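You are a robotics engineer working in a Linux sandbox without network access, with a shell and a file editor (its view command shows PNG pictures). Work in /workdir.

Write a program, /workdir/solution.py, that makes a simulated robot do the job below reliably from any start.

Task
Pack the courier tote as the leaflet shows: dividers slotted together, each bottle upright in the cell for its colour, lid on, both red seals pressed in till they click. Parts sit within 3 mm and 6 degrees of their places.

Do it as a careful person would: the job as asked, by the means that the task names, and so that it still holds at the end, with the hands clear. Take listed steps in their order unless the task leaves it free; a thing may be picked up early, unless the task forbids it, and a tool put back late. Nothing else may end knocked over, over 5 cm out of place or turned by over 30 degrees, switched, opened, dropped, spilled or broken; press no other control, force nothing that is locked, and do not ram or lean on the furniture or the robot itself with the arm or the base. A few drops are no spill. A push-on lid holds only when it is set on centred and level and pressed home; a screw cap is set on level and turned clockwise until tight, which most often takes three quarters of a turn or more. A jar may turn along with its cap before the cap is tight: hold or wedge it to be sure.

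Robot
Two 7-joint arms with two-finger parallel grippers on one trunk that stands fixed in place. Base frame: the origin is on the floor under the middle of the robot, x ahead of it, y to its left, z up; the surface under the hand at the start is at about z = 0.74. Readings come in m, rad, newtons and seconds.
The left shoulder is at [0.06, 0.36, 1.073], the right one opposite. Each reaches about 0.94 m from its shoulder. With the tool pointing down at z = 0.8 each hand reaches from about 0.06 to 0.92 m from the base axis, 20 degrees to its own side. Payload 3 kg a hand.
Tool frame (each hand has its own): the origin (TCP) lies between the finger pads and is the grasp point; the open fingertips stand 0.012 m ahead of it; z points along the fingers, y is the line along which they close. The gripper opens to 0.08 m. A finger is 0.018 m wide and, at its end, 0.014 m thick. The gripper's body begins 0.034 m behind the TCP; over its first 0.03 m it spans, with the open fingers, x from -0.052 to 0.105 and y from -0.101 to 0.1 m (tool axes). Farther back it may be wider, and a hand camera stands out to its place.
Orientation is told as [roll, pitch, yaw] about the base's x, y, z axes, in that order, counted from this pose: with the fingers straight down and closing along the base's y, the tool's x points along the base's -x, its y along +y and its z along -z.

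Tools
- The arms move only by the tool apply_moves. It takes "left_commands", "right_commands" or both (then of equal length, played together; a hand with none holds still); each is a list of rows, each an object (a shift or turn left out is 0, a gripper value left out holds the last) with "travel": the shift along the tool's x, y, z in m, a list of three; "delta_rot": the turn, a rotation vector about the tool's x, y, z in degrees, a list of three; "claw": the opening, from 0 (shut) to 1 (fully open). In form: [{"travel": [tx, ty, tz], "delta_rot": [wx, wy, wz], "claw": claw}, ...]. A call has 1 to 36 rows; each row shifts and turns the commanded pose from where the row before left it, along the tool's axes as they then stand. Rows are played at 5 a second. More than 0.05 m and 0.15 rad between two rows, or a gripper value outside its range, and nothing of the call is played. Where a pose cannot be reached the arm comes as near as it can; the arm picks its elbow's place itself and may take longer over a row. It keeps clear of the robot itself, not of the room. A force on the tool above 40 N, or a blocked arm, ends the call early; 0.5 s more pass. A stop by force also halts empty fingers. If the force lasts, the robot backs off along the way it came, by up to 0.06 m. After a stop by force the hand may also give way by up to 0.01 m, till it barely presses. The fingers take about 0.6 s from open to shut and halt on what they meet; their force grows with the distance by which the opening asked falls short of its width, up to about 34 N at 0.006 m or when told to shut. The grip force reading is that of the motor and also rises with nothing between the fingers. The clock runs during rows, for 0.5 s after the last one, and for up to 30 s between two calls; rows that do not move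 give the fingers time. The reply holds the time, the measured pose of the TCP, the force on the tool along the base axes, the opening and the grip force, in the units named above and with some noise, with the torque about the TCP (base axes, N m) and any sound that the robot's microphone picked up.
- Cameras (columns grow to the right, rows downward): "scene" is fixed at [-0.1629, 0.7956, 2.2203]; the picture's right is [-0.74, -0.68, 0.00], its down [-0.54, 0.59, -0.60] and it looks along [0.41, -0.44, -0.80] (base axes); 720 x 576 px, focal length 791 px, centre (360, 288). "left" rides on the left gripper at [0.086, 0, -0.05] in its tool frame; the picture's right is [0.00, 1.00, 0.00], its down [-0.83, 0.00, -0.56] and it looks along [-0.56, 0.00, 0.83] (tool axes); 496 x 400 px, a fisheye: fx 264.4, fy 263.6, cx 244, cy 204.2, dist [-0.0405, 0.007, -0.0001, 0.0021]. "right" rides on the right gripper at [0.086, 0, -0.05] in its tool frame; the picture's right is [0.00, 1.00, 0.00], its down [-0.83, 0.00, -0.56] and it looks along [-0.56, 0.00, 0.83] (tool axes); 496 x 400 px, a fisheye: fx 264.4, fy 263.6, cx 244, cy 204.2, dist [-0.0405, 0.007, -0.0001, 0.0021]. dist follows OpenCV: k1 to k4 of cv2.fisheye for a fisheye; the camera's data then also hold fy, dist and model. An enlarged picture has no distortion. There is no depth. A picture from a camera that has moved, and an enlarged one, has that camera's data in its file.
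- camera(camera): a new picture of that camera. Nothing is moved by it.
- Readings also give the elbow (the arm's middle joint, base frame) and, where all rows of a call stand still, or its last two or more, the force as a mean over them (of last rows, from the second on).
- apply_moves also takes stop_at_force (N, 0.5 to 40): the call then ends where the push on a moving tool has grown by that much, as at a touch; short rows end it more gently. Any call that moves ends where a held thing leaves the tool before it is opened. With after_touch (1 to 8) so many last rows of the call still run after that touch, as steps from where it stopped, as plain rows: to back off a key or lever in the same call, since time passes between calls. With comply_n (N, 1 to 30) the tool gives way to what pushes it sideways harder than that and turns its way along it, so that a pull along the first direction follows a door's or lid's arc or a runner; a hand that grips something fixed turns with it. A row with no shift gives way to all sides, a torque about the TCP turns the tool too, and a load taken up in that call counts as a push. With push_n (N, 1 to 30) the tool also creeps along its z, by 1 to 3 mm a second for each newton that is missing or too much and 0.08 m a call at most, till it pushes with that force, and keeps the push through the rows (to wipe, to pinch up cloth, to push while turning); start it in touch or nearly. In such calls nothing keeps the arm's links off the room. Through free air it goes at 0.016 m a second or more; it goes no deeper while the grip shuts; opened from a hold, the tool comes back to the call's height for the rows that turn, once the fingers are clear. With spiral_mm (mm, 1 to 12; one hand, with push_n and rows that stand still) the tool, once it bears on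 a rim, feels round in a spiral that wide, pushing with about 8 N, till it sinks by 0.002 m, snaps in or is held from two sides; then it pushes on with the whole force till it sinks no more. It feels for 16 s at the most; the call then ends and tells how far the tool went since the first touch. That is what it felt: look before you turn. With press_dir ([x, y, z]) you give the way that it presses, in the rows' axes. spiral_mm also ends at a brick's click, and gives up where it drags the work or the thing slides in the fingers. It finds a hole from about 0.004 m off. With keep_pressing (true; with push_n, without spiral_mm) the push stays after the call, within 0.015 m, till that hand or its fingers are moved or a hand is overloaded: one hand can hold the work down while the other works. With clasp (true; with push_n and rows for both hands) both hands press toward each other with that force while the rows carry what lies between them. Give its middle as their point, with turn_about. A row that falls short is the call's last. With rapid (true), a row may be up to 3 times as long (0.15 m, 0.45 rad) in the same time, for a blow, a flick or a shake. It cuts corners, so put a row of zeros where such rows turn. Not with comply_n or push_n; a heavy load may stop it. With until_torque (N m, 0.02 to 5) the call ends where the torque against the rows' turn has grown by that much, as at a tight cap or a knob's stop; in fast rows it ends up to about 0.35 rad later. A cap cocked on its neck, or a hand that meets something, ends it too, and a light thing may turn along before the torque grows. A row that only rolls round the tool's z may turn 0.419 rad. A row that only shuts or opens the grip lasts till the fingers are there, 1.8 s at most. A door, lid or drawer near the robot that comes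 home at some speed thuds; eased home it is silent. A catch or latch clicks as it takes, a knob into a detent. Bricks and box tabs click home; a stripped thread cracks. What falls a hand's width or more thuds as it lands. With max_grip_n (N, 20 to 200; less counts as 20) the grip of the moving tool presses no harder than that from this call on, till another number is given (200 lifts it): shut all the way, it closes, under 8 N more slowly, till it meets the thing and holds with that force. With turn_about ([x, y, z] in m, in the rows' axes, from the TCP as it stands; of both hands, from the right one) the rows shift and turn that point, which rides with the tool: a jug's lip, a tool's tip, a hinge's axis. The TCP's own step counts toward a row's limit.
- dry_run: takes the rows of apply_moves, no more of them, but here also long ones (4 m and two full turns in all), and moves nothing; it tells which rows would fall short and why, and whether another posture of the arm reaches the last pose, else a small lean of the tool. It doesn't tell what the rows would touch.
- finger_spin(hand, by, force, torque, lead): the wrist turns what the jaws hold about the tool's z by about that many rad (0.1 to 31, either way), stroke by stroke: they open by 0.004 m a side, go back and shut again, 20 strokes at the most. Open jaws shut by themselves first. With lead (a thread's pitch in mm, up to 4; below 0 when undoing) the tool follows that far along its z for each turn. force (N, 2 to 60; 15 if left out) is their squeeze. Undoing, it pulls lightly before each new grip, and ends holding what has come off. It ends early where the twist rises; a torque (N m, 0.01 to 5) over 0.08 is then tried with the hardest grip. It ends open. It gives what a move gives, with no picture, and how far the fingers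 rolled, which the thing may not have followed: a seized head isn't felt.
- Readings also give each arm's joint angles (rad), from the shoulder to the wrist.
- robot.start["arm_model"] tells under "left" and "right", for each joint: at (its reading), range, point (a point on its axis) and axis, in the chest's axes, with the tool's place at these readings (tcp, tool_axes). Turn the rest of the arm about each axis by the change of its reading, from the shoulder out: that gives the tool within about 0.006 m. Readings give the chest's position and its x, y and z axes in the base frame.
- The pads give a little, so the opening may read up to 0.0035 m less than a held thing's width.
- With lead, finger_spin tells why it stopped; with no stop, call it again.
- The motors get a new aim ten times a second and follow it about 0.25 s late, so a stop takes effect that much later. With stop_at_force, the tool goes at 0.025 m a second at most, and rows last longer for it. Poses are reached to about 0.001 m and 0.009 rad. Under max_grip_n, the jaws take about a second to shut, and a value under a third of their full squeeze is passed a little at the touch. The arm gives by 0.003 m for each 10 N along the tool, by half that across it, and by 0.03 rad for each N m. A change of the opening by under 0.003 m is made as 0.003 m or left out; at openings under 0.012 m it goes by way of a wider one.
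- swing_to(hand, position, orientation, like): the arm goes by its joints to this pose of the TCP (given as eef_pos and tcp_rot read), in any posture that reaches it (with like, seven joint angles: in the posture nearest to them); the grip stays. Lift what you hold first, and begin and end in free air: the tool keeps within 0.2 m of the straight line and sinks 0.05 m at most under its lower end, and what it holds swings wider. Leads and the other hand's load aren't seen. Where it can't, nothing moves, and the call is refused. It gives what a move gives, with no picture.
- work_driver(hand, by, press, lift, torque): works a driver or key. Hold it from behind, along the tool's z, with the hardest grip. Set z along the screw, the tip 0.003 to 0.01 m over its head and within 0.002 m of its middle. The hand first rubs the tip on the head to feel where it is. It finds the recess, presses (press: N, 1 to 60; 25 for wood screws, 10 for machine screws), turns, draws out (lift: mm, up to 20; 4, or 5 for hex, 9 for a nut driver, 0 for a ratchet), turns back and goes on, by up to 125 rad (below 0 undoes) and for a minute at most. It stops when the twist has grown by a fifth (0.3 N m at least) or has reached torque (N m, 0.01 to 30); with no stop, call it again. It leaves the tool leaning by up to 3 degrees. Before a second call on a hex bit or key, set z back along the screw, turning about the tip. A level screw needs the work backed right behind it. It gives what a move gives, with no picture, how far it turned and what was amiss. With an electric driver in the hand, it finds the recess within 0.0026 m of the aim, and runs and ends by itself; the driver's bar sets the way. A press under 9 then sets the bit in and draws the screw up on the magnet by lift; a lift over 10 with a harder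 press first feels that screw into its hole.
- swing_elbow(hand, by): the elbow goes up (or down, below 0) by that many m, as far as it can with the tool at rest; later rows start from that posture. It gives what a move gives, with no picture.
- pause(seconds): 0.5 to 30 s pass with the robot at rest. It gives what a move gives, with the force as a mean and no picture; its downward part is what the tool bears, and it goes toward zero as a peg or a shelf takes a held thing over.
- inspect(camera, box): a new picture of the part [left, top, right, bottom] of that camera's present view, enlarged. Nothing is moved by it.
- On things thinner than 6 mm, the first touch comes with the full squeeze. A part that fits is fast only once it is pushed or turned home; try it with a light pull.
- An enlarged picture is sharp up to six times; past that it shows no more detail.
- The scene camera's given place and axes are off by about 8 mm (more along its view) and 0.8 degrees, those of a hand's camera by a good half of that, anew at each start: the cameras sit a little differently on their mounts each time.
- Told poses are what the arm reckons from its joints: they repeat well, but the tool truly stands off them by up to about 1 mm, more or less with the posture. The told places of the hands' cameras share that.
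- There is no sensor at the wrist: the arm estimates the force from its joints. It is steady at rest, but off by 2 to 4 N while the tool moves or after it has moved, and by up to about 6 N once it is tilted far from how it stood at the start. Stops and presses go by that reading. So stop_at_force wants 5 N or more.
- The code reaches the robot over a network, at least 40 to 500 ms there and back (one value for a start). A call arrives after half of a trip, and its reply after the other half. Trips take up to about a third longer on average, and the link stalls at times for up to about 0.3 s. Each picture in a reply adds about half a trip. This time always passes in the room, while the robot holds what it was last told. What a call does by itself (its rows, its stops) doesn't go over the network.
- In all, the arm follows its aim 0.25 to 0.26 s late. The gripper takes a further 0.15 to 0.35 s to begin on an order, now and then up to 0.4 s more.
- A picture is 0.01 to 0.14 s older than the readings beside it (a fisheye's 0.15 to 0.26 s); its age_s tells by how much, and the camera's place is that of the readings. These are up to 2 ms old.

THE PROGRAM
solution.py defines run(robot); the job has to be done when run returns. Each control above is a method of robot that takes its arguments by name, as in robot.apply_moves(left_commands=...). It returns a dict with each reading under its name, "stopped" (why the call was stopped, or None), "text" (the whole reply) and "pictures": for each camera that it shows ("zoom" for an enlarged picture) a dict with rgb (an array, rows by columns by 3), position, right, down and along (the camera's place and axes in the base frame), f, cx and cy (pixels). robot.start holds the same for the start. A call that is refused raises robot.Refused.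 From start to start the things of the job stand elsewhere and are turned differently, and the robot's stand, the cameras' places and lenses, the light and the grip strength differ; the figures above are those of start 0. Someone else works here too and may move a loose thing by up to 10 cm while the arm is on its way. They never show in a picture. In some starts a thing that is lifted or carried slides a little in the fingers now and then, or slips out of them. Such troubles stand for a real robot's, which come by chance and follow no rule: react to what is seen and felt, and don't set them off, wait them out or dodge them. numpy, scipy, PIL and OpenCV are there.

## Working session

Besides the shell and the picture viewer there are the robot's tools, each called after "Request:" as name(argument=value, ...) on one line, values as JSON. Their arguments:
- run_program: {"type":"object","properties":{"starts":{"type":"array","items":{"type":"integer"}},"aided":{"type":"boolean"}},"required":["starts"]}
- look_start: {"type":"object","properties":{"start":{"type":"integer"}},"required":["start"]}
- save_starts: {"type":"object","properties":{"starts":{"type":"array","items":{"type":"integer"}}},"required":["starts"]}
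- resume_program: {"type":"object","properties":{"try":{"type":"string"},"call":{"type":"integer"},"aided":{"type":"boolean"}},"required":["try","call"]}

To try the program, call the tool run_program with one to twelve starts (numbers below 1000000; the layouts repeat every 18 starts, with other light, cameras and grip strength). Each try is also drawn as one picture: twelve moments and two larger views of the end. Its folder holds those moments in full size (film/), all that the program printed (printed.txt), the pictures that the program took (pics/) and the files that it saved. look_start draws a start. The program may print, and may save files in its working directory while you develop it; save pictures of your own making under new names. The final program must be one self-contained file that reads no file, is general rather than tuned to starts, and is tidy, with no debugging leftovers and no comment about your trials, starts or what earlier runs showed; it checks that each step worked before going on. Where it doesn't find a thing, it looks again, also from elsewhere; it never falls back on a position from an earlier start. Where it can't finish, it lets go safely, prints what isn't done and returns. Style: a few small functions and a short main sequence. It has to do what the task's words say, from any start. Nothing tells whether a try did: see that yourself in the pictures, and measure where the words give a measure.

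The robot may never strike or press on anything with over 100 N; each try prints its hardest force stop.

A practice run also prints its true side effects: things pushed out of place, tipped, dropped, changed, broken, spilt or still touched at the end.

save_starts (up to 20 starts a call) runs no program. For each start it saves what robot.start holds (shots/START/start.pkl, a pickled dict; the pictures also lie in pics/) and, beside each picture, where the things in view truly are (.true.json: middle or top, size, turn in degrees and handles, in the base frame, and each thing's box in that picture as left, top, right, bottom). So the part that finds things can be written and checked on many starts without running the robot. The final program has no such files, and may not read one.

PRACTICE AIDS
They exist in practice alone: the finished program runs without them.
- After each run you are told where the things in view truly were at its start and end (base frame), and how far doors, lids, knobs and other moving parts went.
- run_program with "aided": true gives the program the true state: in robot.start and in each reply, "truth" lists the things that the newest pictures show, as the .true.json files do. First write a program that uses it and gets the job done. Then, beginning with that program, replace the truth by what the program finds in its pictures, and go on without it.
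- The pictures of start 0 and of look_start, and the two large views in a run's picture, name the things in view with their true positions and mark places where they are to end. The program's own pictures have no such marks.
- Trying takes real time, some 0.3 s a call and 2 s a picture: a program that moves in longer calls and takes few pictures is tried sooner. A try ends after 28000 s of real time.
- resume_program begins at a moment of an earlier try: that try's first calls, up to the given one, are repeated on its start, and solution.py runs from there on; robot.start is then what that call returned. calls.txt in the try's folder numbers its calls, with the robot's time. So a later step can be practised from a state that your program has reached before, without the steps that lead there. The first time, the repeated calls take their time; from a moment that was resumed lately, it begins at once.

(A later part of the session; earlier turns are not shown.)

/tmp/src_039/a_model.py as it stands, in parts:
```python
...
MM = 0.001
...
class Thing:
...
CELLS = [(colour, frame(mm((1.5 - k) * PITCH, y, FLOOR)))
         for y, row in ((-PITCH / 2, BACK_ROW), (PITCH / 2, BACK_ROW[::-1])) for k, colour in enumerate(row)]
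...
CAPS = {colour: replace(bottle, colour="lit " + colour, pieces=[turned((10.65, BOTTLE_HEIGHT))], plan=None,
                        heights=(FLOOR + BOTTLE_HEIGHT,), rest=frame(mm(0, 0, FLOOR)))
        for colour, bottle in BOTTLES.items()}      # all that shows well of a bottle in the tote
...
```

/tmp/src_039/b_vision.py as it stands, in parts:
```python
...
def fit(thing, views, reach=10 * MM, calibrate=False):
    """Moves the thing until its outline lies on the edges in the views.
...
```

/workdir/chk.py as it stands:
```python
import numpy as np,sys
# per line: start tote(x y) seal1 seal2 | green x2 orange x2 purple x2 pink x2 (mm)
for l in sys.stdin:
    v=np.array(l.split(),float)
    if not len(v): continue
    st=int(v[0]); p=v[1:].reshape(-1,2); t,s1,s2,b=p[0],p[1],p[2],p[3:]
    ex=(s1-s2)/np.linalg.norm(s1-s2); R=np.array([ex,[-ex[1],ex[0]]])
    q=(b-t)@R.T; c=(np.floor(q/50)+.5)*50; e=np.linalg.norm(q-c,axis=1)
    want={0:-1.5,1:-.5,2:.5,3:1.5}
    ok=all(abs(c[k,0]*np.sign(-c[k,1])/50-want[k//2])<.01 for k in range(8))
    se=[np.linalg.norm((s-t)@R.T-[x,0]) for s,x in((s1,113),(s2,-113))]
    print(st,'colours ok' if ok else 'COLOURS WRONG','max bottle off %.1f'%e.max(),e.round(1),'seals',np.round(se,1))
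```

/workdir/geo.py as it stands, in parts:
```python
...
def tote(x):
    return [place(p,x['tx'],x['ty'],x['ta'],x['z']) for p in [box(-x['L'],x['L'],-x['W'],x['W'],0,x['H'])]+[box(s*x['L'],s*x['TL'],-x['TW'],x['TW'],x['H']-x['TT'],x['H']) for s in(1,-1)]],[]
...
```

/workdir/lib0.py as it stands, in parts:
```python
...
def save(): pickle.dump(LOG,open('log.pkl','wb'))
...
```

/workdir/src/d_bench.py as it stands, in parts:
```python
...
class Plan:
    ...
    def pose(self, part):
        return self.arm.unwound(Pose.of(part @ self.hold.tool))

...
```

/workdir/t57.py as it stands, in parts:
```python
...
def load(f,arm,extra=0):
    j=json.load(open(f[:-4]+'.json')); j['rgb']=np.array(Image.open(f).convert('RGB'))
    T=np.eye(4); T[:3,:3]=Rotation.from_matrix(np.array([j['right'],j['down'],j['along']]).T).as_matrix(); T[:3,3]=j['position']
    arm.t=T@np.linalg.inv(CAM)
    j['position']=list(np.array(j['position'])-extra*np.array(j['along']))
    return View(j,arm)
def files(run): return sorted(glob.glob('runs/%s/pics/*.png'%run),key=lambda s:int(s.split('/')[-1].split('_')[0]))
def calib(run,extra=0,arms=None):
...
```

Request:
run_program(starts=[142,150,151,152,153,154,155,156,157,158,159,160])

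```text
start 142: the program ran to its end; ended at 972 s after 565 calls; force stops 0; side effects: none; picture: runs/040_start142/film.png
truly, at the start (base frame, m): courier tote middle [0.611, 0.151, 0.789], turned -97.0 degrees; long divider middle [0.713, 0.423, 0.775], turned -79.0 degrees; short divider middle [0.584, 0.398, 0.775], turned -79.0 degrees; short divider middle [0.627, 0.406, 0.775], turned -79.0 degrees; short divider middle [0.67, 0.415, 0.775], turned -79.0 degrees; green bottle middle [0.659, -0.067, 0.783], turned 100.0 degrees; green bottle middle [0.649, -0.141, 0.783], turned -47.0 degrees; orange bottle middle [0.794, -0.142, 0.783], turned 96.0 degrees; orange bottle middle [0.432, 0.172, 0.783], turned -93.0 degrees; purple bottle middle [0.491, 0.139, 0.783], turned 170.0 degrees; purple bottle middle [0.522, -0.116, 0.783], turned -53.0 degrees; pink bottle middle [0.485, 0.047, 0.783], turned -124.0 degrees; pink bottle middle [0.542, -0.2, 0.783], turned -162.0 degrees; tote lid middle [0.755, 0.12, 0.753], turned -90.0 degrees; red seal middle [0.755, 0.381, 0.748], turned -5.0 degrees; red seal middle [0.828, 0.159, 0.748], turned 97.0 degrees
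truly, at the end (base frame, m): courier tote middle [0.612, 0.149, 0.789], turned -97.0 degrees; long divider middle [0.612, 0.149, 0.774], turned -97.0 degrees; short divider middle [0.619, 0.198, 0.774], turned -7.0 degrees; short divider middle [0.612, 0.149, 0.774], turned -7.0 degrees; short divider middle [0.606, 0.099, 0.774], turned -7.0 degrees; green bottle middle [0.597, 0.226, 0.787], turned -178.0 degrees; green bottle middle [0.627, 0.071, 0.787], turned 66.0 degrees; orange bottle middle [0.59, 0.177, 0.787], turned -121.0 degrees; orange bottle middle [0.633, 0.121, 0.787], turned 20.0 degrees; purple bottle middle [0.583, 0.127, 0.787], turned -77.0 degrees; purple bottle middle [0.641, 0.17, 0.787], turned 89.0 degrees; pink bottle middle [0.578, 0.079, 0.787], turned -117.0 degrees; pink bottle middle [0.646, 0.22, 0.787], turned -154.0 degrees; tote lid middle [0.612, 0.148, 0.845], turned 83.0 degrees; red seal middle [0.598, 0.037, 0.839], turned 28.0 degrees; red seal middle [0.626, 0.261, 0.839], turned -165.0 degrees
The tote is packed and sealed.

start 150: the program ran to its end; ended at 951 s after 599 calls; force stops 0; side effects: none; picture: runs/040_start150/film.png
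truly, at the start (base frame, m): courier tote middle [0.571, 0.037, 0.789], turned -89.0 degrees; long divider middle [0.741, 0.295, 0.775], turned -90.0 degrees; short divider middle [0.609, 0.295, 0.775], turned -90.0 degrees; short divider middle [0.653, 0.295, 0.775], turned -90.0 degrees; short divider middle [0.697, 0.295, 0.775], turned -90.0 degrees; green bottle middle [0.676, -0.178, 0.783], turned 113.0 degrees; green bottle middle [0.801, -0.319, 0.783], turned 128.0 degrees; orange bottle middle [0.678, -0.268, 0.783], turned -176.0 degrees; orange bottle middle [0.69, 0.04, 0.783], turned 91.0 degrees; purple bottle middle [0.45, -0.257, 0.783], turned 5.0 degrees; purple bottle middle [0.802, -0.184, 0.783], turned -74.0 degrees; pink bottle middle [0.599, -0.362, 0.783], turned -10.0 degrees; pink bottle middle [0.689, 0.11, 0.783], turned 177.0 degrees; tote lid middle [0.805, 0.02, 0.753], turned -90.0 degrees; red seal middle [0.479, 0.232, 0.748], turned -56.0 degrees; red seal middle [0.548, 0.303, 0.748], turned -128.0 degrees
truly, at the end (base frame, m): courier tote middle [0.575, 0.037, 0.789], turned -89.0 degrees; long divider middle [0.575, 0.037, 0.774], turned -89.0 degrees; short divider middle [0.574, 0.087, 0.774], turned 1.0 degrees; short divider middle [0.575, 0.037, 0.774], turned 1.0 degrees; short divider middle [0.576, -0.013, 0.774], turned 1.0 degrees; green bottle middle [0.601, -0.038, 0.787], turned -126.0 degrees; green bottle middle [0.549, 0.11, 0.787], turned -96.0 degrees; orange bottle middle [0.549, 0.06, 0.787], turned -158.0 degrees; orange bottle middle [0.6, 0.012, 0.787], turned -167.0 degrees; purple bottle middle [0.6, 0.062, 0.787], turned 141.0 degrees; purple bottle middle [0.551, 0.011, 0.787], turned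 -58.0 degrees; pink bottle middle [0.551, -0.038, 0.787], turned 36.0 degrees; pink bottle middle [0.597, 0.112, 0.787], turned 163.0 degrees; tote lid middle [0.575, 0.037, 0.845], turned -89.0 degrees; red seal middle [0.572, 0.15, 0.839], turned 86.0 degrees; red seal middle [0.577, -0.076, 0.839], turned 57.0 degrees
Starting this step over: the part slipped out of the fingers.
The tote is packed and sealed.

start 151: the program ran to its end; ended at 989 s after 527 calls; force stops 0; side effects: none; picture: runs/040_start151/film.png
truly, at the start (base frame, m): courier tote middle [0.628, 0.001, 0.789], turned -86.0 degrees; long divider middle [0.675, 0.275, 0.775], turned -89.0 degrees; short divider middle [0.543, 0.272, 0.775], turned -89.0 degrees; short divider middle [0.587, 0.273, 0.775], turned -89.0 degrees; short divider middle [0.631, 0.274, 0.775], turned -89.0 degrees; green bottle middle [0.512, -0.15, 0.783], turned 91.0 degrees; green bottle middle [0.425, -0.113, 0.783], turned -95.0 degrees; orange bottle middle [0.678, -0.222, 0.783], turned -83.0 degrees; orange bottle middle [0.442, 0.018, 0.783], turned 90.0 degrees; purple bottle middle [0.603, -0.351, 0.783], turned 177.0 degrees; purple bottle middle [0.503, -0.433, 0.783], turned -103.0 degrees; pink bottle middle [0.453, -0.289, 0.783], turned -106.0 degrees; pink bottle middle [0.531, 0.018, 0.783], turned 3.0 degrees; tote lid middle [0.755, 0.02, 0.753], turned -90.0 degrees; red seal middle [0.757, 0.257, 0.748], turned 134.0 degrees; red seal middle [0.444, 0.158, 0.748], turned -140.0 degrees
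truly, at the end (base frame, m): courier tote middle [0.622, -0.002, 0.789], turned -86.0 degrees; long divider middle [0.622, -0.002, 0.774], turned -86.0 degrees; short divider middle [0.618, 0.048, 0.774], turned 5.0 degrees; short divider middle [0.622, -0.002, 0.774], turned 4.0 degrees; short divider middle [0.626, -0.051, 0.774], turned 4.0 degrees; green bottle middle [0.651, -0.076, 0.787], turned -145.0 degrees; green bottle middle [0.591, 0.07, 0.787], turned -91.0 degrees; orange bottle middle [0.65, -0.025, 0.787], turned -63.0 degrees; orange bottle middle [0.595, 0.021, 0.787], turned 79.0 degrees; purple bottle middle [0.645, 0.025, 0.787], turned -164.0 degrees; purple bottle middle [0.598, -0.029, 0.787], turned -83.0 degrees; pink bottle middle [0.603, -0.08, 0.787], turned -177.0 degrees; pink bottle middle [0.641, 0.075, 0.787], turned 22.0 degrees; tote lid middle [0.622, -0.003, 0.845], turned 94.0 degrees; red seal middle [0.63, -0.115, 0.839], turned -73.0 degrees; red seal middle [0.613, 0.111, 0.839], turned 62.0 degrees
The tote is packed and sealed.

start 152: the program ran to its end; ended at 1076 s after 574 calls; force stops 0; side effects: none; picture: runs/040_start152/film.png
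truly, at the start (base frame, m): courier tote middle [0.509, -0.095, 0.789], turned -17.0 degrees; long divider middle [0.697, 0.298, 0.775], turned -95.0 degrees; short divider middle [0.566, 0.31, 0.775], turned -95.0 degrees; short divider middle [0.609, 0.306, 0.775], turned -95.0 degrees; short divider middle [0.653, 0.302, 0.775], turned -95.0 degrees; green bottle middle [0.627, -0.332, 0.783], turned -142.0 degrees; green bottle middle [0.666, -0.253, 0.783], turned 164.0 degrees; orange bottle middle [0.506, -0.399, 0.783], turned 86.0 degrees; orange bottle middle [0.502, -0.266, 0.783], turned 160.0 degrees; purple bottle middle [0.851, -0.277, 0.783], turned -24.0 degrees; purple bottle middle [0.74, -0.322, 0.783], turned -155.0 degrees; pink bottle middle [0.611, -0.419, 0.783], turned 142.0 degrees; pink bottle middle [0.663, 0.046, 0.783], turned 22.0 degrees; tote lid middle [0.801, -0.039, 0.753], turned -74.0 degrees; red seal middle [0.559, 0.14, 0.748], turned -119.0 degrees; red seal middle [0.652, 0.124, 0.748], turned 6.0 degrees
truly, at the end (base frame, m): courier tote middle [0.512, -0.096, 0.789], turned -16.0 degrees; tote lid middle [0.512, -0.096, 0.845], turned -16.0 degrees; red seal middle [0.62, -0.127, 0.839], turned 108.0 degrees; red seal middle [0.403, -0.064, 0.839], turned 59.0 degrees; scanner battery middle [0.51, 0.7, 0.746], turned -87.0 degrees; green bush middle [0.6, -0.49, 0.746], turned -90.0 degrees; scanner battery middle [0.598, 0.7, 0.746], turned -90.0 degrees; unwinder base middle [0.66, -0.65, 0.795], turned -90.0 degrees; guide spool middle [0.61, -0.81, 0.766], turned -90.0 degrees; scanner battery middle [0.7, 0.735, 0.746], turned -91.0 degrees; grey platter middle [0.71, -0.46, 0.754], turned -90.0 degrees
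Starting this step over: the seal is not where it was.
The tote is packed and sealed.

start 153: the program ran to its end; ended at 1041 s after 688 calls; force stops 0; side effects: none; picture: runs/040_start153/film.png
truly, at the start (base frame, m): courier tote middle [0.618, 0.031, 0.789], turned -90.0 degrees; long divider middle [0.58, 0.343, 0.775], turned -53.0 degrees; short divider middle [0.475, 0.264, 0.775], turned -53.0 degrees; short divider middle [0.51, 0.291, 0.775], turned -53.0 degrees; short divider middle [0.545, 0.317, 0.775], turned -53.0 degrees; green bottle middle [0.784, -0.296, 0.783], turned 158.0 degrees; green bottle middle [0.625, -0.208, 0.783], turned 33.0 degrees; orange bottle middle [0.48, -0.023, 0.783], turned 0.0 degrees; orange bottle middle [0.561, -0.283, 0.783], turned 49.0 degrees; purple bottle middle [0.613, -0.358, 0.783], turned -37.0 degrees; purple bottle middle [0.656, -0.28, 0.783], turned -176.0 degrees; pink bottle middle [0.536, -0.156, 0.783], turned 167.0 degrees; pink bottle middle [0.709, -0.21, 0.783], turned 171.0 degrees; tote lid middle [0.757, 0.056, 0.753], turned -89.0 degrees; red seal middle [0.529, 0.109, 0.748], turned -143.0 degrees; red seal middle [0.781, 0.27, 0.748], turned 63.0 degrees
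truly, at the end (base frame, m): courier tote middle [0.619, 0.032, 0.789], turned -90.0 degrees; tote lid middle [0.62, 0.032, 0.845], turned 90.0 degrees; red seal middle [0.618, -0.081, 0.839], turned 128.0 degrees; red seal middle [0.62, 0.145, 0.839], turned 86.0 degrees; scanner battery middle [0.46, 0.7, 0.746], turned -87.0 degrees; scanner battery middle [0.548, 0.7, 0.746], turned -90.0 degrees; green bush middle [0.55, -0.49, 0.746], turned -90.0 degrees; unwinder base middle [0.61, -0.65, 0.795], turned -90.0 degrees; guide spool middle [0.56, -0.81, 0.766], turned -90.0 degrees; scanner battery middle [0.65, 0.735, 0.746], turned -91.0 degrees; grey platter middle [0.66, -0.46, 0.754], turned -90.0 degrees; slotted block middle [0.539, 0.288, 0.753], turned -53.0 degrees
Starting this step over: the part slipped out of the fingers.
The tote is packed and sealed.

start 154: the program ran to its end; ended at 981 s after 548 calls; force stops 0; side effects: none; picture: runs/040_start154/film.png
truly, at the start (base frame, m): courier tote middle [0.52, 0.056, 0.789], turned 156.0 degrees; long divider middle [0.771, 0.339, 0.775], turned -86.0 degrees; short divider middle [0.64, 0.331, 0.775], turned -86.0 degrees; short divider middle [0.683, 0.334, 0.775], turned -86.0 degrees; short divider middle [0.727, 0.336, 0.775], turned -86.0 degrees; green bottle middle [0.619, -0.346, 0.783], turned 127.0 degrees; green bottle middle [0.503, -0.319, 0.783], turned -117.0 degrees; orange bottle middle [0.71, -0.257, 0.783], turned 35.0 degrees; orange bottle middle [0.451, -0.084, 0.783], turned 27.0 degrees; purple bottle middle [0.518, -0.104, 0.783], turned 98.0 degrees; purple bottle middle [0.782, -0.139, 0.783], turned 75.0 degrees; pink bottle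 middle [0.553, -0.192, 0.783], turned -178.0 degrees; pink bottle middle [0.808, -0.207, 0.783], turned 71.0 degrees; tote lid middle [0.775, 0.057, 0.753], turned 98.0 degrees; red seal middle [0.576, 0.442, 0.748], turned -3.0 degrees; red seal middle [0.555, 0.194, 0.748], turned -61.0 degrees
truly, at the end (base frame, m): courier tote middle [0.52, 0.053, 0.789], turned 156.0 degrees; long divider middle [0.52, 0.053, 0.774], turned -24.0 degrees; short divider middle [0.474, 0.073, 0.774], turned -113.0 degrees; short divider middle [0.52, 0.053, 0.774], turned -113.0 degrees; short divider middle [0.565, 0.033, 0.774], turned -114.0 degrees; green bottle middle [0.598, 0.046, 0.787], turned 149.0 degrees; green bottle middle [0.441, 0.061, 0.787], turned -96.0 degrees; orange bottle middle [0.487, 0.04, 0.787], turned 101.0 degrees; orange bottle middle [0.553, 0.065, 0.787], turned 63.0 degrees; purple bottle middle [0.508, 0.086, 0.787], turned 134.0 degrees; purple bottle middle [0.532, 0.021, 0.787], turned 128.0 degrees; pink bottle middle [0.461, 0.106, 0.787], turned -97.0 degrees; pink bottle middle [0.578, 0.001, 0.787], turned 62.0 degrees; tote lid middle [0.52, 0.053, 0.845], turned 156.0 degrees; red seal middle [0.416, 0.098, 0.839], turned 66.0 degrees; red seal middle [0.623, 0.008, 0.839], turned -109.0 degrees
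The tote is packed and sealed.

start 155: the program ran to its end; ended at 1158 s after 709 calls; force stops 0; side effects: none; picture: runs/040_start155/film.png
truly, at the start (base frame, m): courier tote middle [0.424, -0.002, 0.789], turned -30.0 degrees; long divider middle [0.672, 0.25, 0.775], turned -90.0 degrees; short divider middle [0.54, 0.25, 0.775], turned -90.0 degrees; short divider middle [0.584, 0.25, 0.775], turned -90.0 degrees; short divider middle [0.628, 0.25, 0.775], turned -90.0 degrees; green bottle middle [0.568, -0.193, 0.783], turned 48.0 degrees; green bottle middle [0.61, -0.416, 0.783], turned -7.0 degrees; orange bottle middle [0.629, 0.002, 0.783], turned 92.0 degrees; orange bottle middle [0.775, -0.359, 0.783], turned 165.0 degrees; purple bottle middle [0.761, -0.2, 0.783], turned -129.0 degrees; purple bottle middle [0.673, -0.278, 0.783], turned 63.0 degrees; pink bottle middle [0.401, -0.178, 0.783], turned -98.0 degrees; pink bottle middle [0.489, -0.329, 0.783], turned -44.0 degrees; tote lid middle [0.755, -0.03, 0.753], turned -90.0 degrees; red seal middle [0.704, 0.373, 0.748], turned -109.0 degrees; red seal middle [0.449, 0.196, 0.748], turned 91.0 degrees
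truly, at the end (base frame, m): courier tote middle [0.423, -0.002, 0.789], turned -30.0 degrees; tote lid middle [0.423, -0.002, 0.845], turned -30.0 degrees; red seal middle [0.326, 0.055, 0.839], turned 162.0 degrees; red seal middle [0.521, -0.059, 0.839], turned -69.0 degrees; green bush middle [0.55, -0.54, 0.746], turned -90.0 degrees; unwinder base middle [0.61, -0.7, 0.795], turned -90.0 degrees; scanner battery middle [0.65, 0.685, 0.746], turned -91.0 degrees; grey platter middle [0.66, -0.51, 0.754], turned -90.0 degrees; guide spool middle [0.56, -0.86, 0.766], turned -90.0 degrees
Starting this step over: the part slipped out of the fingers.
Starting this step over: the part slipped out of the fingers.
The tote is packed and sealed.

start 156: the program ran to its end; ended at 1103 s after 703 calls; force stops 0; side effects: none; picture: runs/040_start156/film.png
truly, at the start (base frame, m): courier tote middle [0.678, 0.151, 0.789], turned -93.0 degrees; long divider middle [0.76, 0.413, 0.775], turned -98.0 degrees; short divider middle [0.629, 0.431, 0.775], turned -98.0 degrees; short divider middle [0.673, 0.425, 0.775], turned -98.0 degrees; short divider middle [0.716, 0.419, 0.775], turned -98.0 degrees; green bottle middle [0.574, -0.303, 0.783], turned -168.0 degrees; green bottle middle [0.769, -0.139, 0.783], turned 84.0 degrees; orange bottle middle [0.435, -0.115, 0.783], turned -79.0 degrees; orange bottle middle [0.542, 0.213, 0.783], turned 117.0 degrees; purple bottle middle [0.57, -0.16, 0.783], turned -135.0 degrees; purple bottle middle [0.849, -0.178, 0.783], turned 54.0 degrees; pink bottle middle [0.624, -0.082, 0.783], turned 120.0 degrees; pink bottle middle [0.543, 0.065, 0.783], turned 78.0 degrees; tote lid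 middle [0.817, 0.114, 0.753], turned -91.0 degrees; red seal middle [0.462, 0.254, 0.748], turned -113.0 degrees; red seal middle [0.495, 0.325, 0.748], turned -174.0 degrees
truly, at the end (base frame, m): courier tote middle [0.679, 0.151, 0.789], turned -93.0 degrees; long divider middle [0.679, 0.151, 0.774], turned -93.0 degrees; short divider middle [0.683, 0.201, 0.774], turned -3.0 degrees; short divider middle [0.68, 0.15, 0.774], turned -3.0 degrees; short divider middle [0.677, 0.101, 0.774], turned -3.0 degrees; green bottle middle [0.659, 0.228, 0.787], turned -6.0 degrees; green bottle middle [0.701, 0.075, 0.787], turned 156.0 degrees; orange bottle middle [0.704, 0.125, 0.787], turned 68.0 degrees; orange bottle middle [0.656, 0.177, 0.787], turned -111.0 degrees; purple bottle middle [0.707, 0.175, 0.787], turned 12.0 degrees; purple bottle middle [0.653, 0.128, 0.787], turned 37.0 degrees; pink bottle middle [0.708, 0.224, 0.787], turned 117.0 degrees; pink bottle middle [0.651, 0.076, 0.787], turned 75.0 degrees; tote lid middle [0.68, 0.151, 0.845], turned 87.0 degrees; red seal middle [0.685, 0.264, 0.839], turned 87.0 degrees; red seal middle [0.674, 0.038, 0.839], turned -79.0 degrees
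Starting this step over: the part slipped out of the fingers.
Starting this step over: the part slipped out of the fingers.
The tote is packed and sealed.

start 157: the program ran to its end; ended at 1164 s after 690 calls; force stops 0; side effects: none; picture: runs/040_start157/film.png
truly, at the start (base frame, m): courier tote middle [0.67, 0.101, 0.789], turned -89.0 degrees; long divider middle [0.64, 0.356, 0.775], turned -96.0 degrees; short divider middle [0.508, 0.369, 0.775], turned -96.0 degrees; short divider middle [0.552, 0.365, 0.775], turned -96.0 degrees; short divider middle [0.596, 0.36, 0.775], turned -96.0 degrees; green bottle middle [0.422, -0.026, 0.783], turned 126.0 degrees; green bottle middle [0.458, -0.286, 0.783], turned 123.0 degrees; orange bottle middle [0.531, 0.045, 0.783], turned -12.0 degrees; orange bottle middle [0.58, -0.297, 0.783], turned -171.0 degrees; purple bottle middle [0.821, -0.151, 0.783], turned -56.0 degrees; purple bottle middle [0.677, -0.249, 0.783], turned -121.0 degrees; pink bottle middle [0.675, -0.146, 0.783], turned 99.0 degrees; pink bottle middle [0.493, -0.09, 0.783], turned -14.0 degrees; tote lid middle [0.806, 0.125, 0.753], turned -83.0 degrees; red seal middle [0.578, 0.179, 0.748], turned -152.0 degrees; red seal middle [0.587, 0.511, 0.748], turned -158.0 degrees
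truly, at the end (base frame, m): courier tote middle [0.67, 0.099, 0.789], turned -89.0 degrees; tote lid middle [0.67, 0.099, 0.845], turned 91.0 degrees; red seal middle [0.668, 0.212, 0.839], turned 92.0 degrees; red seal middle [0.672, -0.014, 0.839], turned 4.0 degrees; guide spool middle [0.61, -0.71, 0.766], turned -90.0 degrees; scanner battery middle [0.51, 0.8, 0.746], turned -87.0 degrees; unwinder base middle [0.66, -0.55, 0.795], turned -90.0 degrees; scanner battery middle [0.598, 0.8, 0.746], turned -90.0 degrees; green bush middle [0.6, -0.39, 0.746], turned -90.0 degrees; slotted block middle [0.572, 0.343, 0.753], turned -96.0 degrees; narrow label roll middle [0.72, -0.73, 0.76], turned -90.0 degrees
Starting this step over: the part slipped out of the fingers.
Starting this step over: the seal is not where it was.
The tote is packed and sealed.

start 158: the program ran to its end; ended at 1217 s after 601 calls; force stops 0; side effects: none; picture: runs/040_start158/film.png
truly, at the start (base frame, m): courier tote middle [0.701, 0.059, 0.789], turned -96.0 degrees; long divider middle [0.774, 0.319, 0.775], turned -109.0 degrees; short divider middle [0.649, 0.362, 0.775], turned -109.0 degrees; short divider middle [0.691, 0.348, 0.775], turned -109.0 degrees; short divider middle [0.733, 0.334, 0.775], turned -109.0 degrees; green bottle middle [0.71, -0.15, 0.783], turned 26.0 degrees; green bottle middle [0.793, -0.326, 0.783], turned 92.0 degrees; orange bottle middle [0.528, -0.245, 0.783], turned 146.0 degrees; orange bottle middle [0.57, -0.025, 0.783], turned 140.0 degrees; purple bottle middle [0.79, -0.132, 0.783], turned -24.0 degrees; purple bottle middle [0.795, -0.227, 0.783], turned -175.0 degrees; pink bottle middle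 [0.631, -0.13, 0.783], turned -79.0 degrees; pink bottle middle [0.607, -0.229, 0.783], turned -171.0 degrees; tote lid middle [0.853, 0.053, 0.753], turned -96.0 degrees; red seal middle [0.853, 0.292, 0.748], turned -132.0 degrees; red seal middle [0.6, 0.141, 0.748], turned 85.0 degrees
truly, at the end (base frame, m): courier tote middle [0.701, 0.056, 0.789], turned -95.0 degrees; long divider middle [0.701, 0.056, 0.774], turned -95.0 degrees; short divider middle [0.706, 0.105, 0.774], turned -5.0 degrees; short divider middle [0.701, 0.055, 0.774], turned -6.0 degrees; short divider middle [0.697, 0.006, 0.774], turned -5.0 degrees; green bottle middle [0.683, 0.132, 0.787], turned 141.0 degrees; green bottle middle [0.72, -0.021, 0.787], turned -138.0 degrees; orange bottle middle [0.679, 0.083, 0.787], turned 158.0 degrees; orange bottle middle [0.724, 0.029, 0.787], turned -91.0 degrees; purple bottle middle [0.729, 0.078, 0.787], turned -29.0 degrees; purple bottle middle [0.675, 0.034, 0.787], turned -165.0 degrees; pink bottle middle [0.734, 0.127, 0.787], turned -69.0 degrees; pink bottle middle [0.669, -0.017, 0.787], turned -132.0 degrees; tote lid middle [0.702, 0.055, 0.845], turned -95.0 degrees; red seal middle [0.712, 0.168, 0.839], turned 64.0 degrees; red seal middle [0.691, -0.057, 0.839], turned -178.0 degrees
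Starting this step over: the part slipped out of the fingers.
The tote is packed and sealed.

start 159: the program ran to its end; ended at 1166 s after 722 calls; force stops 0; side effects: none; picture: runs/040_start159/film.png
truly, at the start (base frame, m): courier tote middle [0.63, 0.055, 0.789], turned -91.0 degrees; long divider middle [0.712, 0.39, 0.775], turned -82.0 degrees; short divider middle [0.581, 0.372, 0.775], turned -82.0 degrees; short divider middle [0.625, 0.378, 0.775], turned -82.0 degrees; short divider middle [0.669, 0.384, 0.775], turned -82.0 degrees; green bottle middle [0.735, -0.09, 0.783], turned -79.0 degrees; green bottle middle [0.488, -0.207, 0.783], turned -136.0 degrees; orange bottle middle [0.416, -0.068, 0.783], turned -135.0 degrees; orange bottle middle [0.506, 0.126, 0.783], turned -169.0 degrees; purple bottle middle [0.611, -0.212, 0.783], turned -153.0 degrees; purple bottle middle [0.7, -0.181, 0.783], turned -116.0 degrees; pink bottle middle [0.67, -0.292, 0.783], turned -32.0 degrees; pink bottle middle [0.578, -0.31, 0.783], turned 34.0 degrees; tote lid middle [0.753, 0.107, 0.753], turned -89.0 degrees; red seal middle [0.45, 0.174, 0.748], turned -35.0 degrees; red seal middle [0.474, 0.076, 0.748], turned 4.0 degrees
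truly, at the end (base frame, m): courier tote middle [0.63, 0.054, 0.789], turned -91.0 degrees; long divider middle [0.63, 0.054, 0.774], turned -91.0 degrees; short divider middle [0.631, 0.103, 0.774], turned -1.0 degrees; short divider middle [0.631, 0.053, 0.774], turned -1.0 degrees; short divider middle [0.63, 0.004, 0.774], turned -1.0 degrees; green bottle middle [0.655, -0.021, 0.787], turned 40.0 degrees; green bottle middle [0.607, 0.129, 0.787], turned 69.0 degrees; orange bottle middle [0.606, 0.078, 0.787], turned 14.0 degrees; orange bottle middle [0.656, 0.029, 0.787], turned 165.0 degrees; purple bottle middle [0.605, 0.03, 0.787], turned -139.0 degrees; purple bottle middle [0.656, 0.078, 0.787], turned -117.0 degrees; pink bottle middle [0.656, 0.128, 0.787], turned 13.0 degrees; pink bottle middle [0.604, -0.021, 0.787], turned 78.0 degrees; tote lid middle [0.63, 0.054, 0.845], turned 89.0 degrees; red seal middle [0.632, 0.167, 0.839], turned 80.0 degrees; red seal middle [0.629, -0.059, 0.839], turned -160.0 degrees
Starting this step over: the part slipped out of the fingers.
Starting this step over: the part slipped out of the fingers.
The tote is packed and sealed.

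start 160: the program ran to its end; ended at 903 s after 566 calls; force stops 0; side effects: none; picture: runs/040_start160/film.png
truly, at the start (base frame, m): courier tote middle [0.611, 0.152, 0.789], turned -97.0 degrees; long divider middle [0.713, 0.424, 0.775], turned -79.0 degrees; short divider middle [0.584, 0.398, 0.775], turned -79.0 degrees; short divider middle [0.627, 0.407, 0.775], turned -79.0 degrees; short divider middle [0.67, 0.415, 0.775], turned -79.0 degrees; green bottle middle [0.659, -0.066, 0.783], turned 100.0 degrees; green bottle middle [0.649, -0.141, 0.783], turned -47.0 degrees; orange bottle middle [0.794, -0.141, 0.783], turned 96.0 degrees; orange bottle middle [0.432, 0.172, 0.783], turned -93.0 degrees; purple bottle middle [0.491, 0.139, 0.783], turned 170.0 degrees; purple bottle middle [0.522, -0.116, 0.783], turned -53.0 degrees; pink bottle middle [0.485, 0.047, 0.783], turned -124.0 degrees; pink bottle middle [0.542, -0.2, 0.783], turned -162.0 degrees; tote lid middle [0.755, 0.12, 0.753], turned -90.0 degrees; red seal middle [0.755, 0.381, 0.748], turned -5.0 degrees; red seal middle [0.828, 0.159, 0.748], turned 97.0 degrees
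truly, at the end (base frame, m): courier tote middle [0.611, 0.155, 0.789], turned -97.0 degrees; long divider middle [0.611, 0.154, 0.774], turned -97.0 degrees; short divider middle [0.617, 0.204, 0.774], turned -7.0 degrees; short divider middle [0.612, 0.155, 0.774], turned -7.0 degrees; short divider middle [0.605, 0.105, 0.774], turned -7.0 degrees; green bottle middle [0.628, 0.078, 0.787], turned -177.0 degrees; green bottle middle [0.595, 0.233, 0.787], turned 52.0 degrees; orange bottle middle [0.59, 0.183, 0.787], turned 90.0 degrees; orange bottle middle [0.634, 0.127, 0.787], turned 22.0 degrees; purple bottle middle [0.583, 0.133, 0.787], turned -77.0 degrees; purple bottle middle [0.639, 0.177, 0.787], turned 90.0 degrees; pink bottle middle [0.578, 0.083, 0.787], turned -116.0 degrees; pink bottle middle [0.644, 0.227, 0.787], turned -153.0 degrees; tote lid middle [0.611, 0.155, 0.845], turned 83.0 degrees; red seal middle [0.598, 0.042, 0.839], turned 32.0 degrees; red seal middle [0.624, 0.267, 0.839], turned -157.0 degrees
The tote is packed and sealed.
```

```bash
cd /workdir; python3 chk.py <<'E'
142 612 149 598 37 626 261 597 226 627 71 590 177 633 121 583 127 641 170 578 79 646 220
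150 575 37 572 150 577 -76 601 -38 549 110 549 60 600 12 600 62 551 11 551 -38 597 112
151 622 -2 630 -115 613 111 651 -76 591 70 650 -25 595 21 645 25 598 -29 603 -80 641 75
154 520 53 416 98 623 8 598 46 441 61 487 40 553 65 508 86 532 21 461 106 578 1
156 679 151 685 264 674 38 659 228 701 75 704 125 656 177 707 175 653 128 708 224 651 76
158 701 56 712 168 691 -57 683 132 720 -21 679 83 724 29 729 78 675 34 734 127 669 -17
159 630 54 632 167 629 -59 655 -21 607 129 606 78 656 29 605 30 656 78 656 128 604 -21
160 611 155 598 42 624 267 628 78 595 233 590 183 634 127 583 133 639 177 578 83 644 227
E
cat > t60.py <<'E'
from t57 import *
import io,contextlib
for run in sys.argv[1:]:
    with contextlib.redirect_stdout(io.StringIO()): arms=calib(run)
    fs=[f for f in files(run) if 'zoom' in f]; js=[json.load(open(f[:-4]+'.json')) for f in fs]
    k=max(k for k in range(len(fs)-7) if all(np.linalg.norm(np.subtract(js[k+i]['position'],js[k]['position']))<0.015 for i in range(7)))+6
    res=[]
    for name,arm in arms.items():
        arm.o=0.024; view=load(fs[k],arm); tote=fit(fit(replace(arms["left"].tote),[view]),[view],4*MM); o=[]
        for colour,seat in CELLS:
            cap=fit(Thing(CAPS[colour],tote.pose@seat),[view],8*MM); d=(cap.at-(tote.pose@seat)[:3,3])[:2]*1000
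            o.append('%s %.1f%s'%(colour[:2],np.linalg.norm(d),'' if cap.seen>0.75 else '?'))
        res.append((tote.seen,name,o))
    b=max(res,key=lambda r:r[0]); print(run,fs[k].split('/')[-1],'%.2f'%b[0],b[1],*b[2],flush=True)
    Image.open(fs[k]).save('v/last_%s.png'%run)
E
export OMP_NUM_THREADS=1; python3 t60.py 040_start152 040_start153 038_start143 038_start148 > /tmp/o1.txt 2>&1 & python3 t60.py 040_start155 040_start157 038_start149 038_start125 > /tmp/o2.txt 2>&1; wait; cat /tmp/o1.txt /tmp/o2.txt; python3 - <<'E'
from PIL import Image,ImageDraw
import glob
fs=sorted(glob.glob('/workdir/v/last_*.png'));S=372
o=Image.new('RGB',(4*S,2*S))
for k,f in enumerate(fs):
    t=Image.open(f).convert('RGB');t.thumbnail((S,S));ImageDraw.Draw(t).text((2,2),f.split('last_')[1],fill='yellow');o.paste(t,(k%4*S,k//4*S))
o.save('/workdir/v/a.png')
E
```

```text
142 colours ok max bottle off 1.3 [0.7 0.7 0.3 0.7 1.1 1.3 1.3 0.3] seals [0.1 0.1]
150 colours ok max bottle off 1.6 [0.9 1.6 1.5 0.8 0.8 0.6 0.9 1.4] seals [0.5 0.5]
151 colours ok max bottle off 1.9 [1.9 1.  1.2 0.2 0.2 1.  1.4 0.5] seals [0.6 0.6]
154 colours ok max bottle off 1.3 [0.7 1.1 0.1 1.  1.  1.3 0.3 1.2] seals [0.4 0.6]
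156 colours ok max bottle off 1.8 [1.6 0.7 1.3 0.8 1.8 0.8 0.8 1.4] seals [0.5 0.5]
158 colours ok max bottle off 1.8 [1.  1.1 0.6 0.5 1.  1.3 1.8 0.7] seals [0.7 0.7]
159 colours ok max bottle off 1.5 [1.  1.1 1.5 1.4 0.7 0.9 0.7 0.3] seals [0.5 0.5]
160 colours ok max bottle off 1.1 [0.9 0.7 1.  1.1 0.3 0.3 0.6 0.6] seals [0.7 0.3]
040_start152 451_zoom.png 0.88 right pi 1.1 pu 0.6 or 0.3 gr 0.6 gr 0.4 or 0.5 pu 0.7 pi 0.3
040_start153 463_zoom.png 0.88 right pi 1.5 pu 0.9 or 0.5 gr 1.5 gr 0.6 or 0.6 pu 0.6 pi 0.7
Traceback (most recent call last):
  File "/workdir/t60.py", line 6, in <module>
    k=max(k for k in range(len(fs)-7) if all(np.linalg.norm(np.subtract(js[k+i]['position'],js[k]['position']))<0.015 for i in range(7)))+6
      ~~~^^^^^^^^^^^^^^^^^^^^^^^^^^^^^^^^^^^^^^^^^^^^^^^^^^^^^^^^^^^^^^^^^^^^^^^^^^^^^^^^^^^^^^^^^^^^^^^^^^^^^^^^^^^^^^^^^^^^^^^^^^^^^^^^
ValueError: max() iterable argument is empty
040_start155 553_zoom.png 0.91 right pi 0.8 pu 0.6 or 0.4 gr 0.9 gr 0.2 or 0.2 pu 0.4 pi 1.3
040_start157 551_zoom.png 1.00 left pi 0.8 pu 0.5 or 0.7 gr 1.1 gr 0.4 or 0.4 pu 0.7 pi 0.6
038_start149 509_zoom.png 0.10 left pi 0.0? pu 2.0 or 1.6 gr 0.0? gr 0.0? or 1.8? pu 0.0? pi 0.0?
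038_start125 620_zoom.png 0.88 right pi 0.8 pu 0.8 or 1.1 gr 0.5 gr 0.9 or 0.8 pu 1.7 pi 0.5
```

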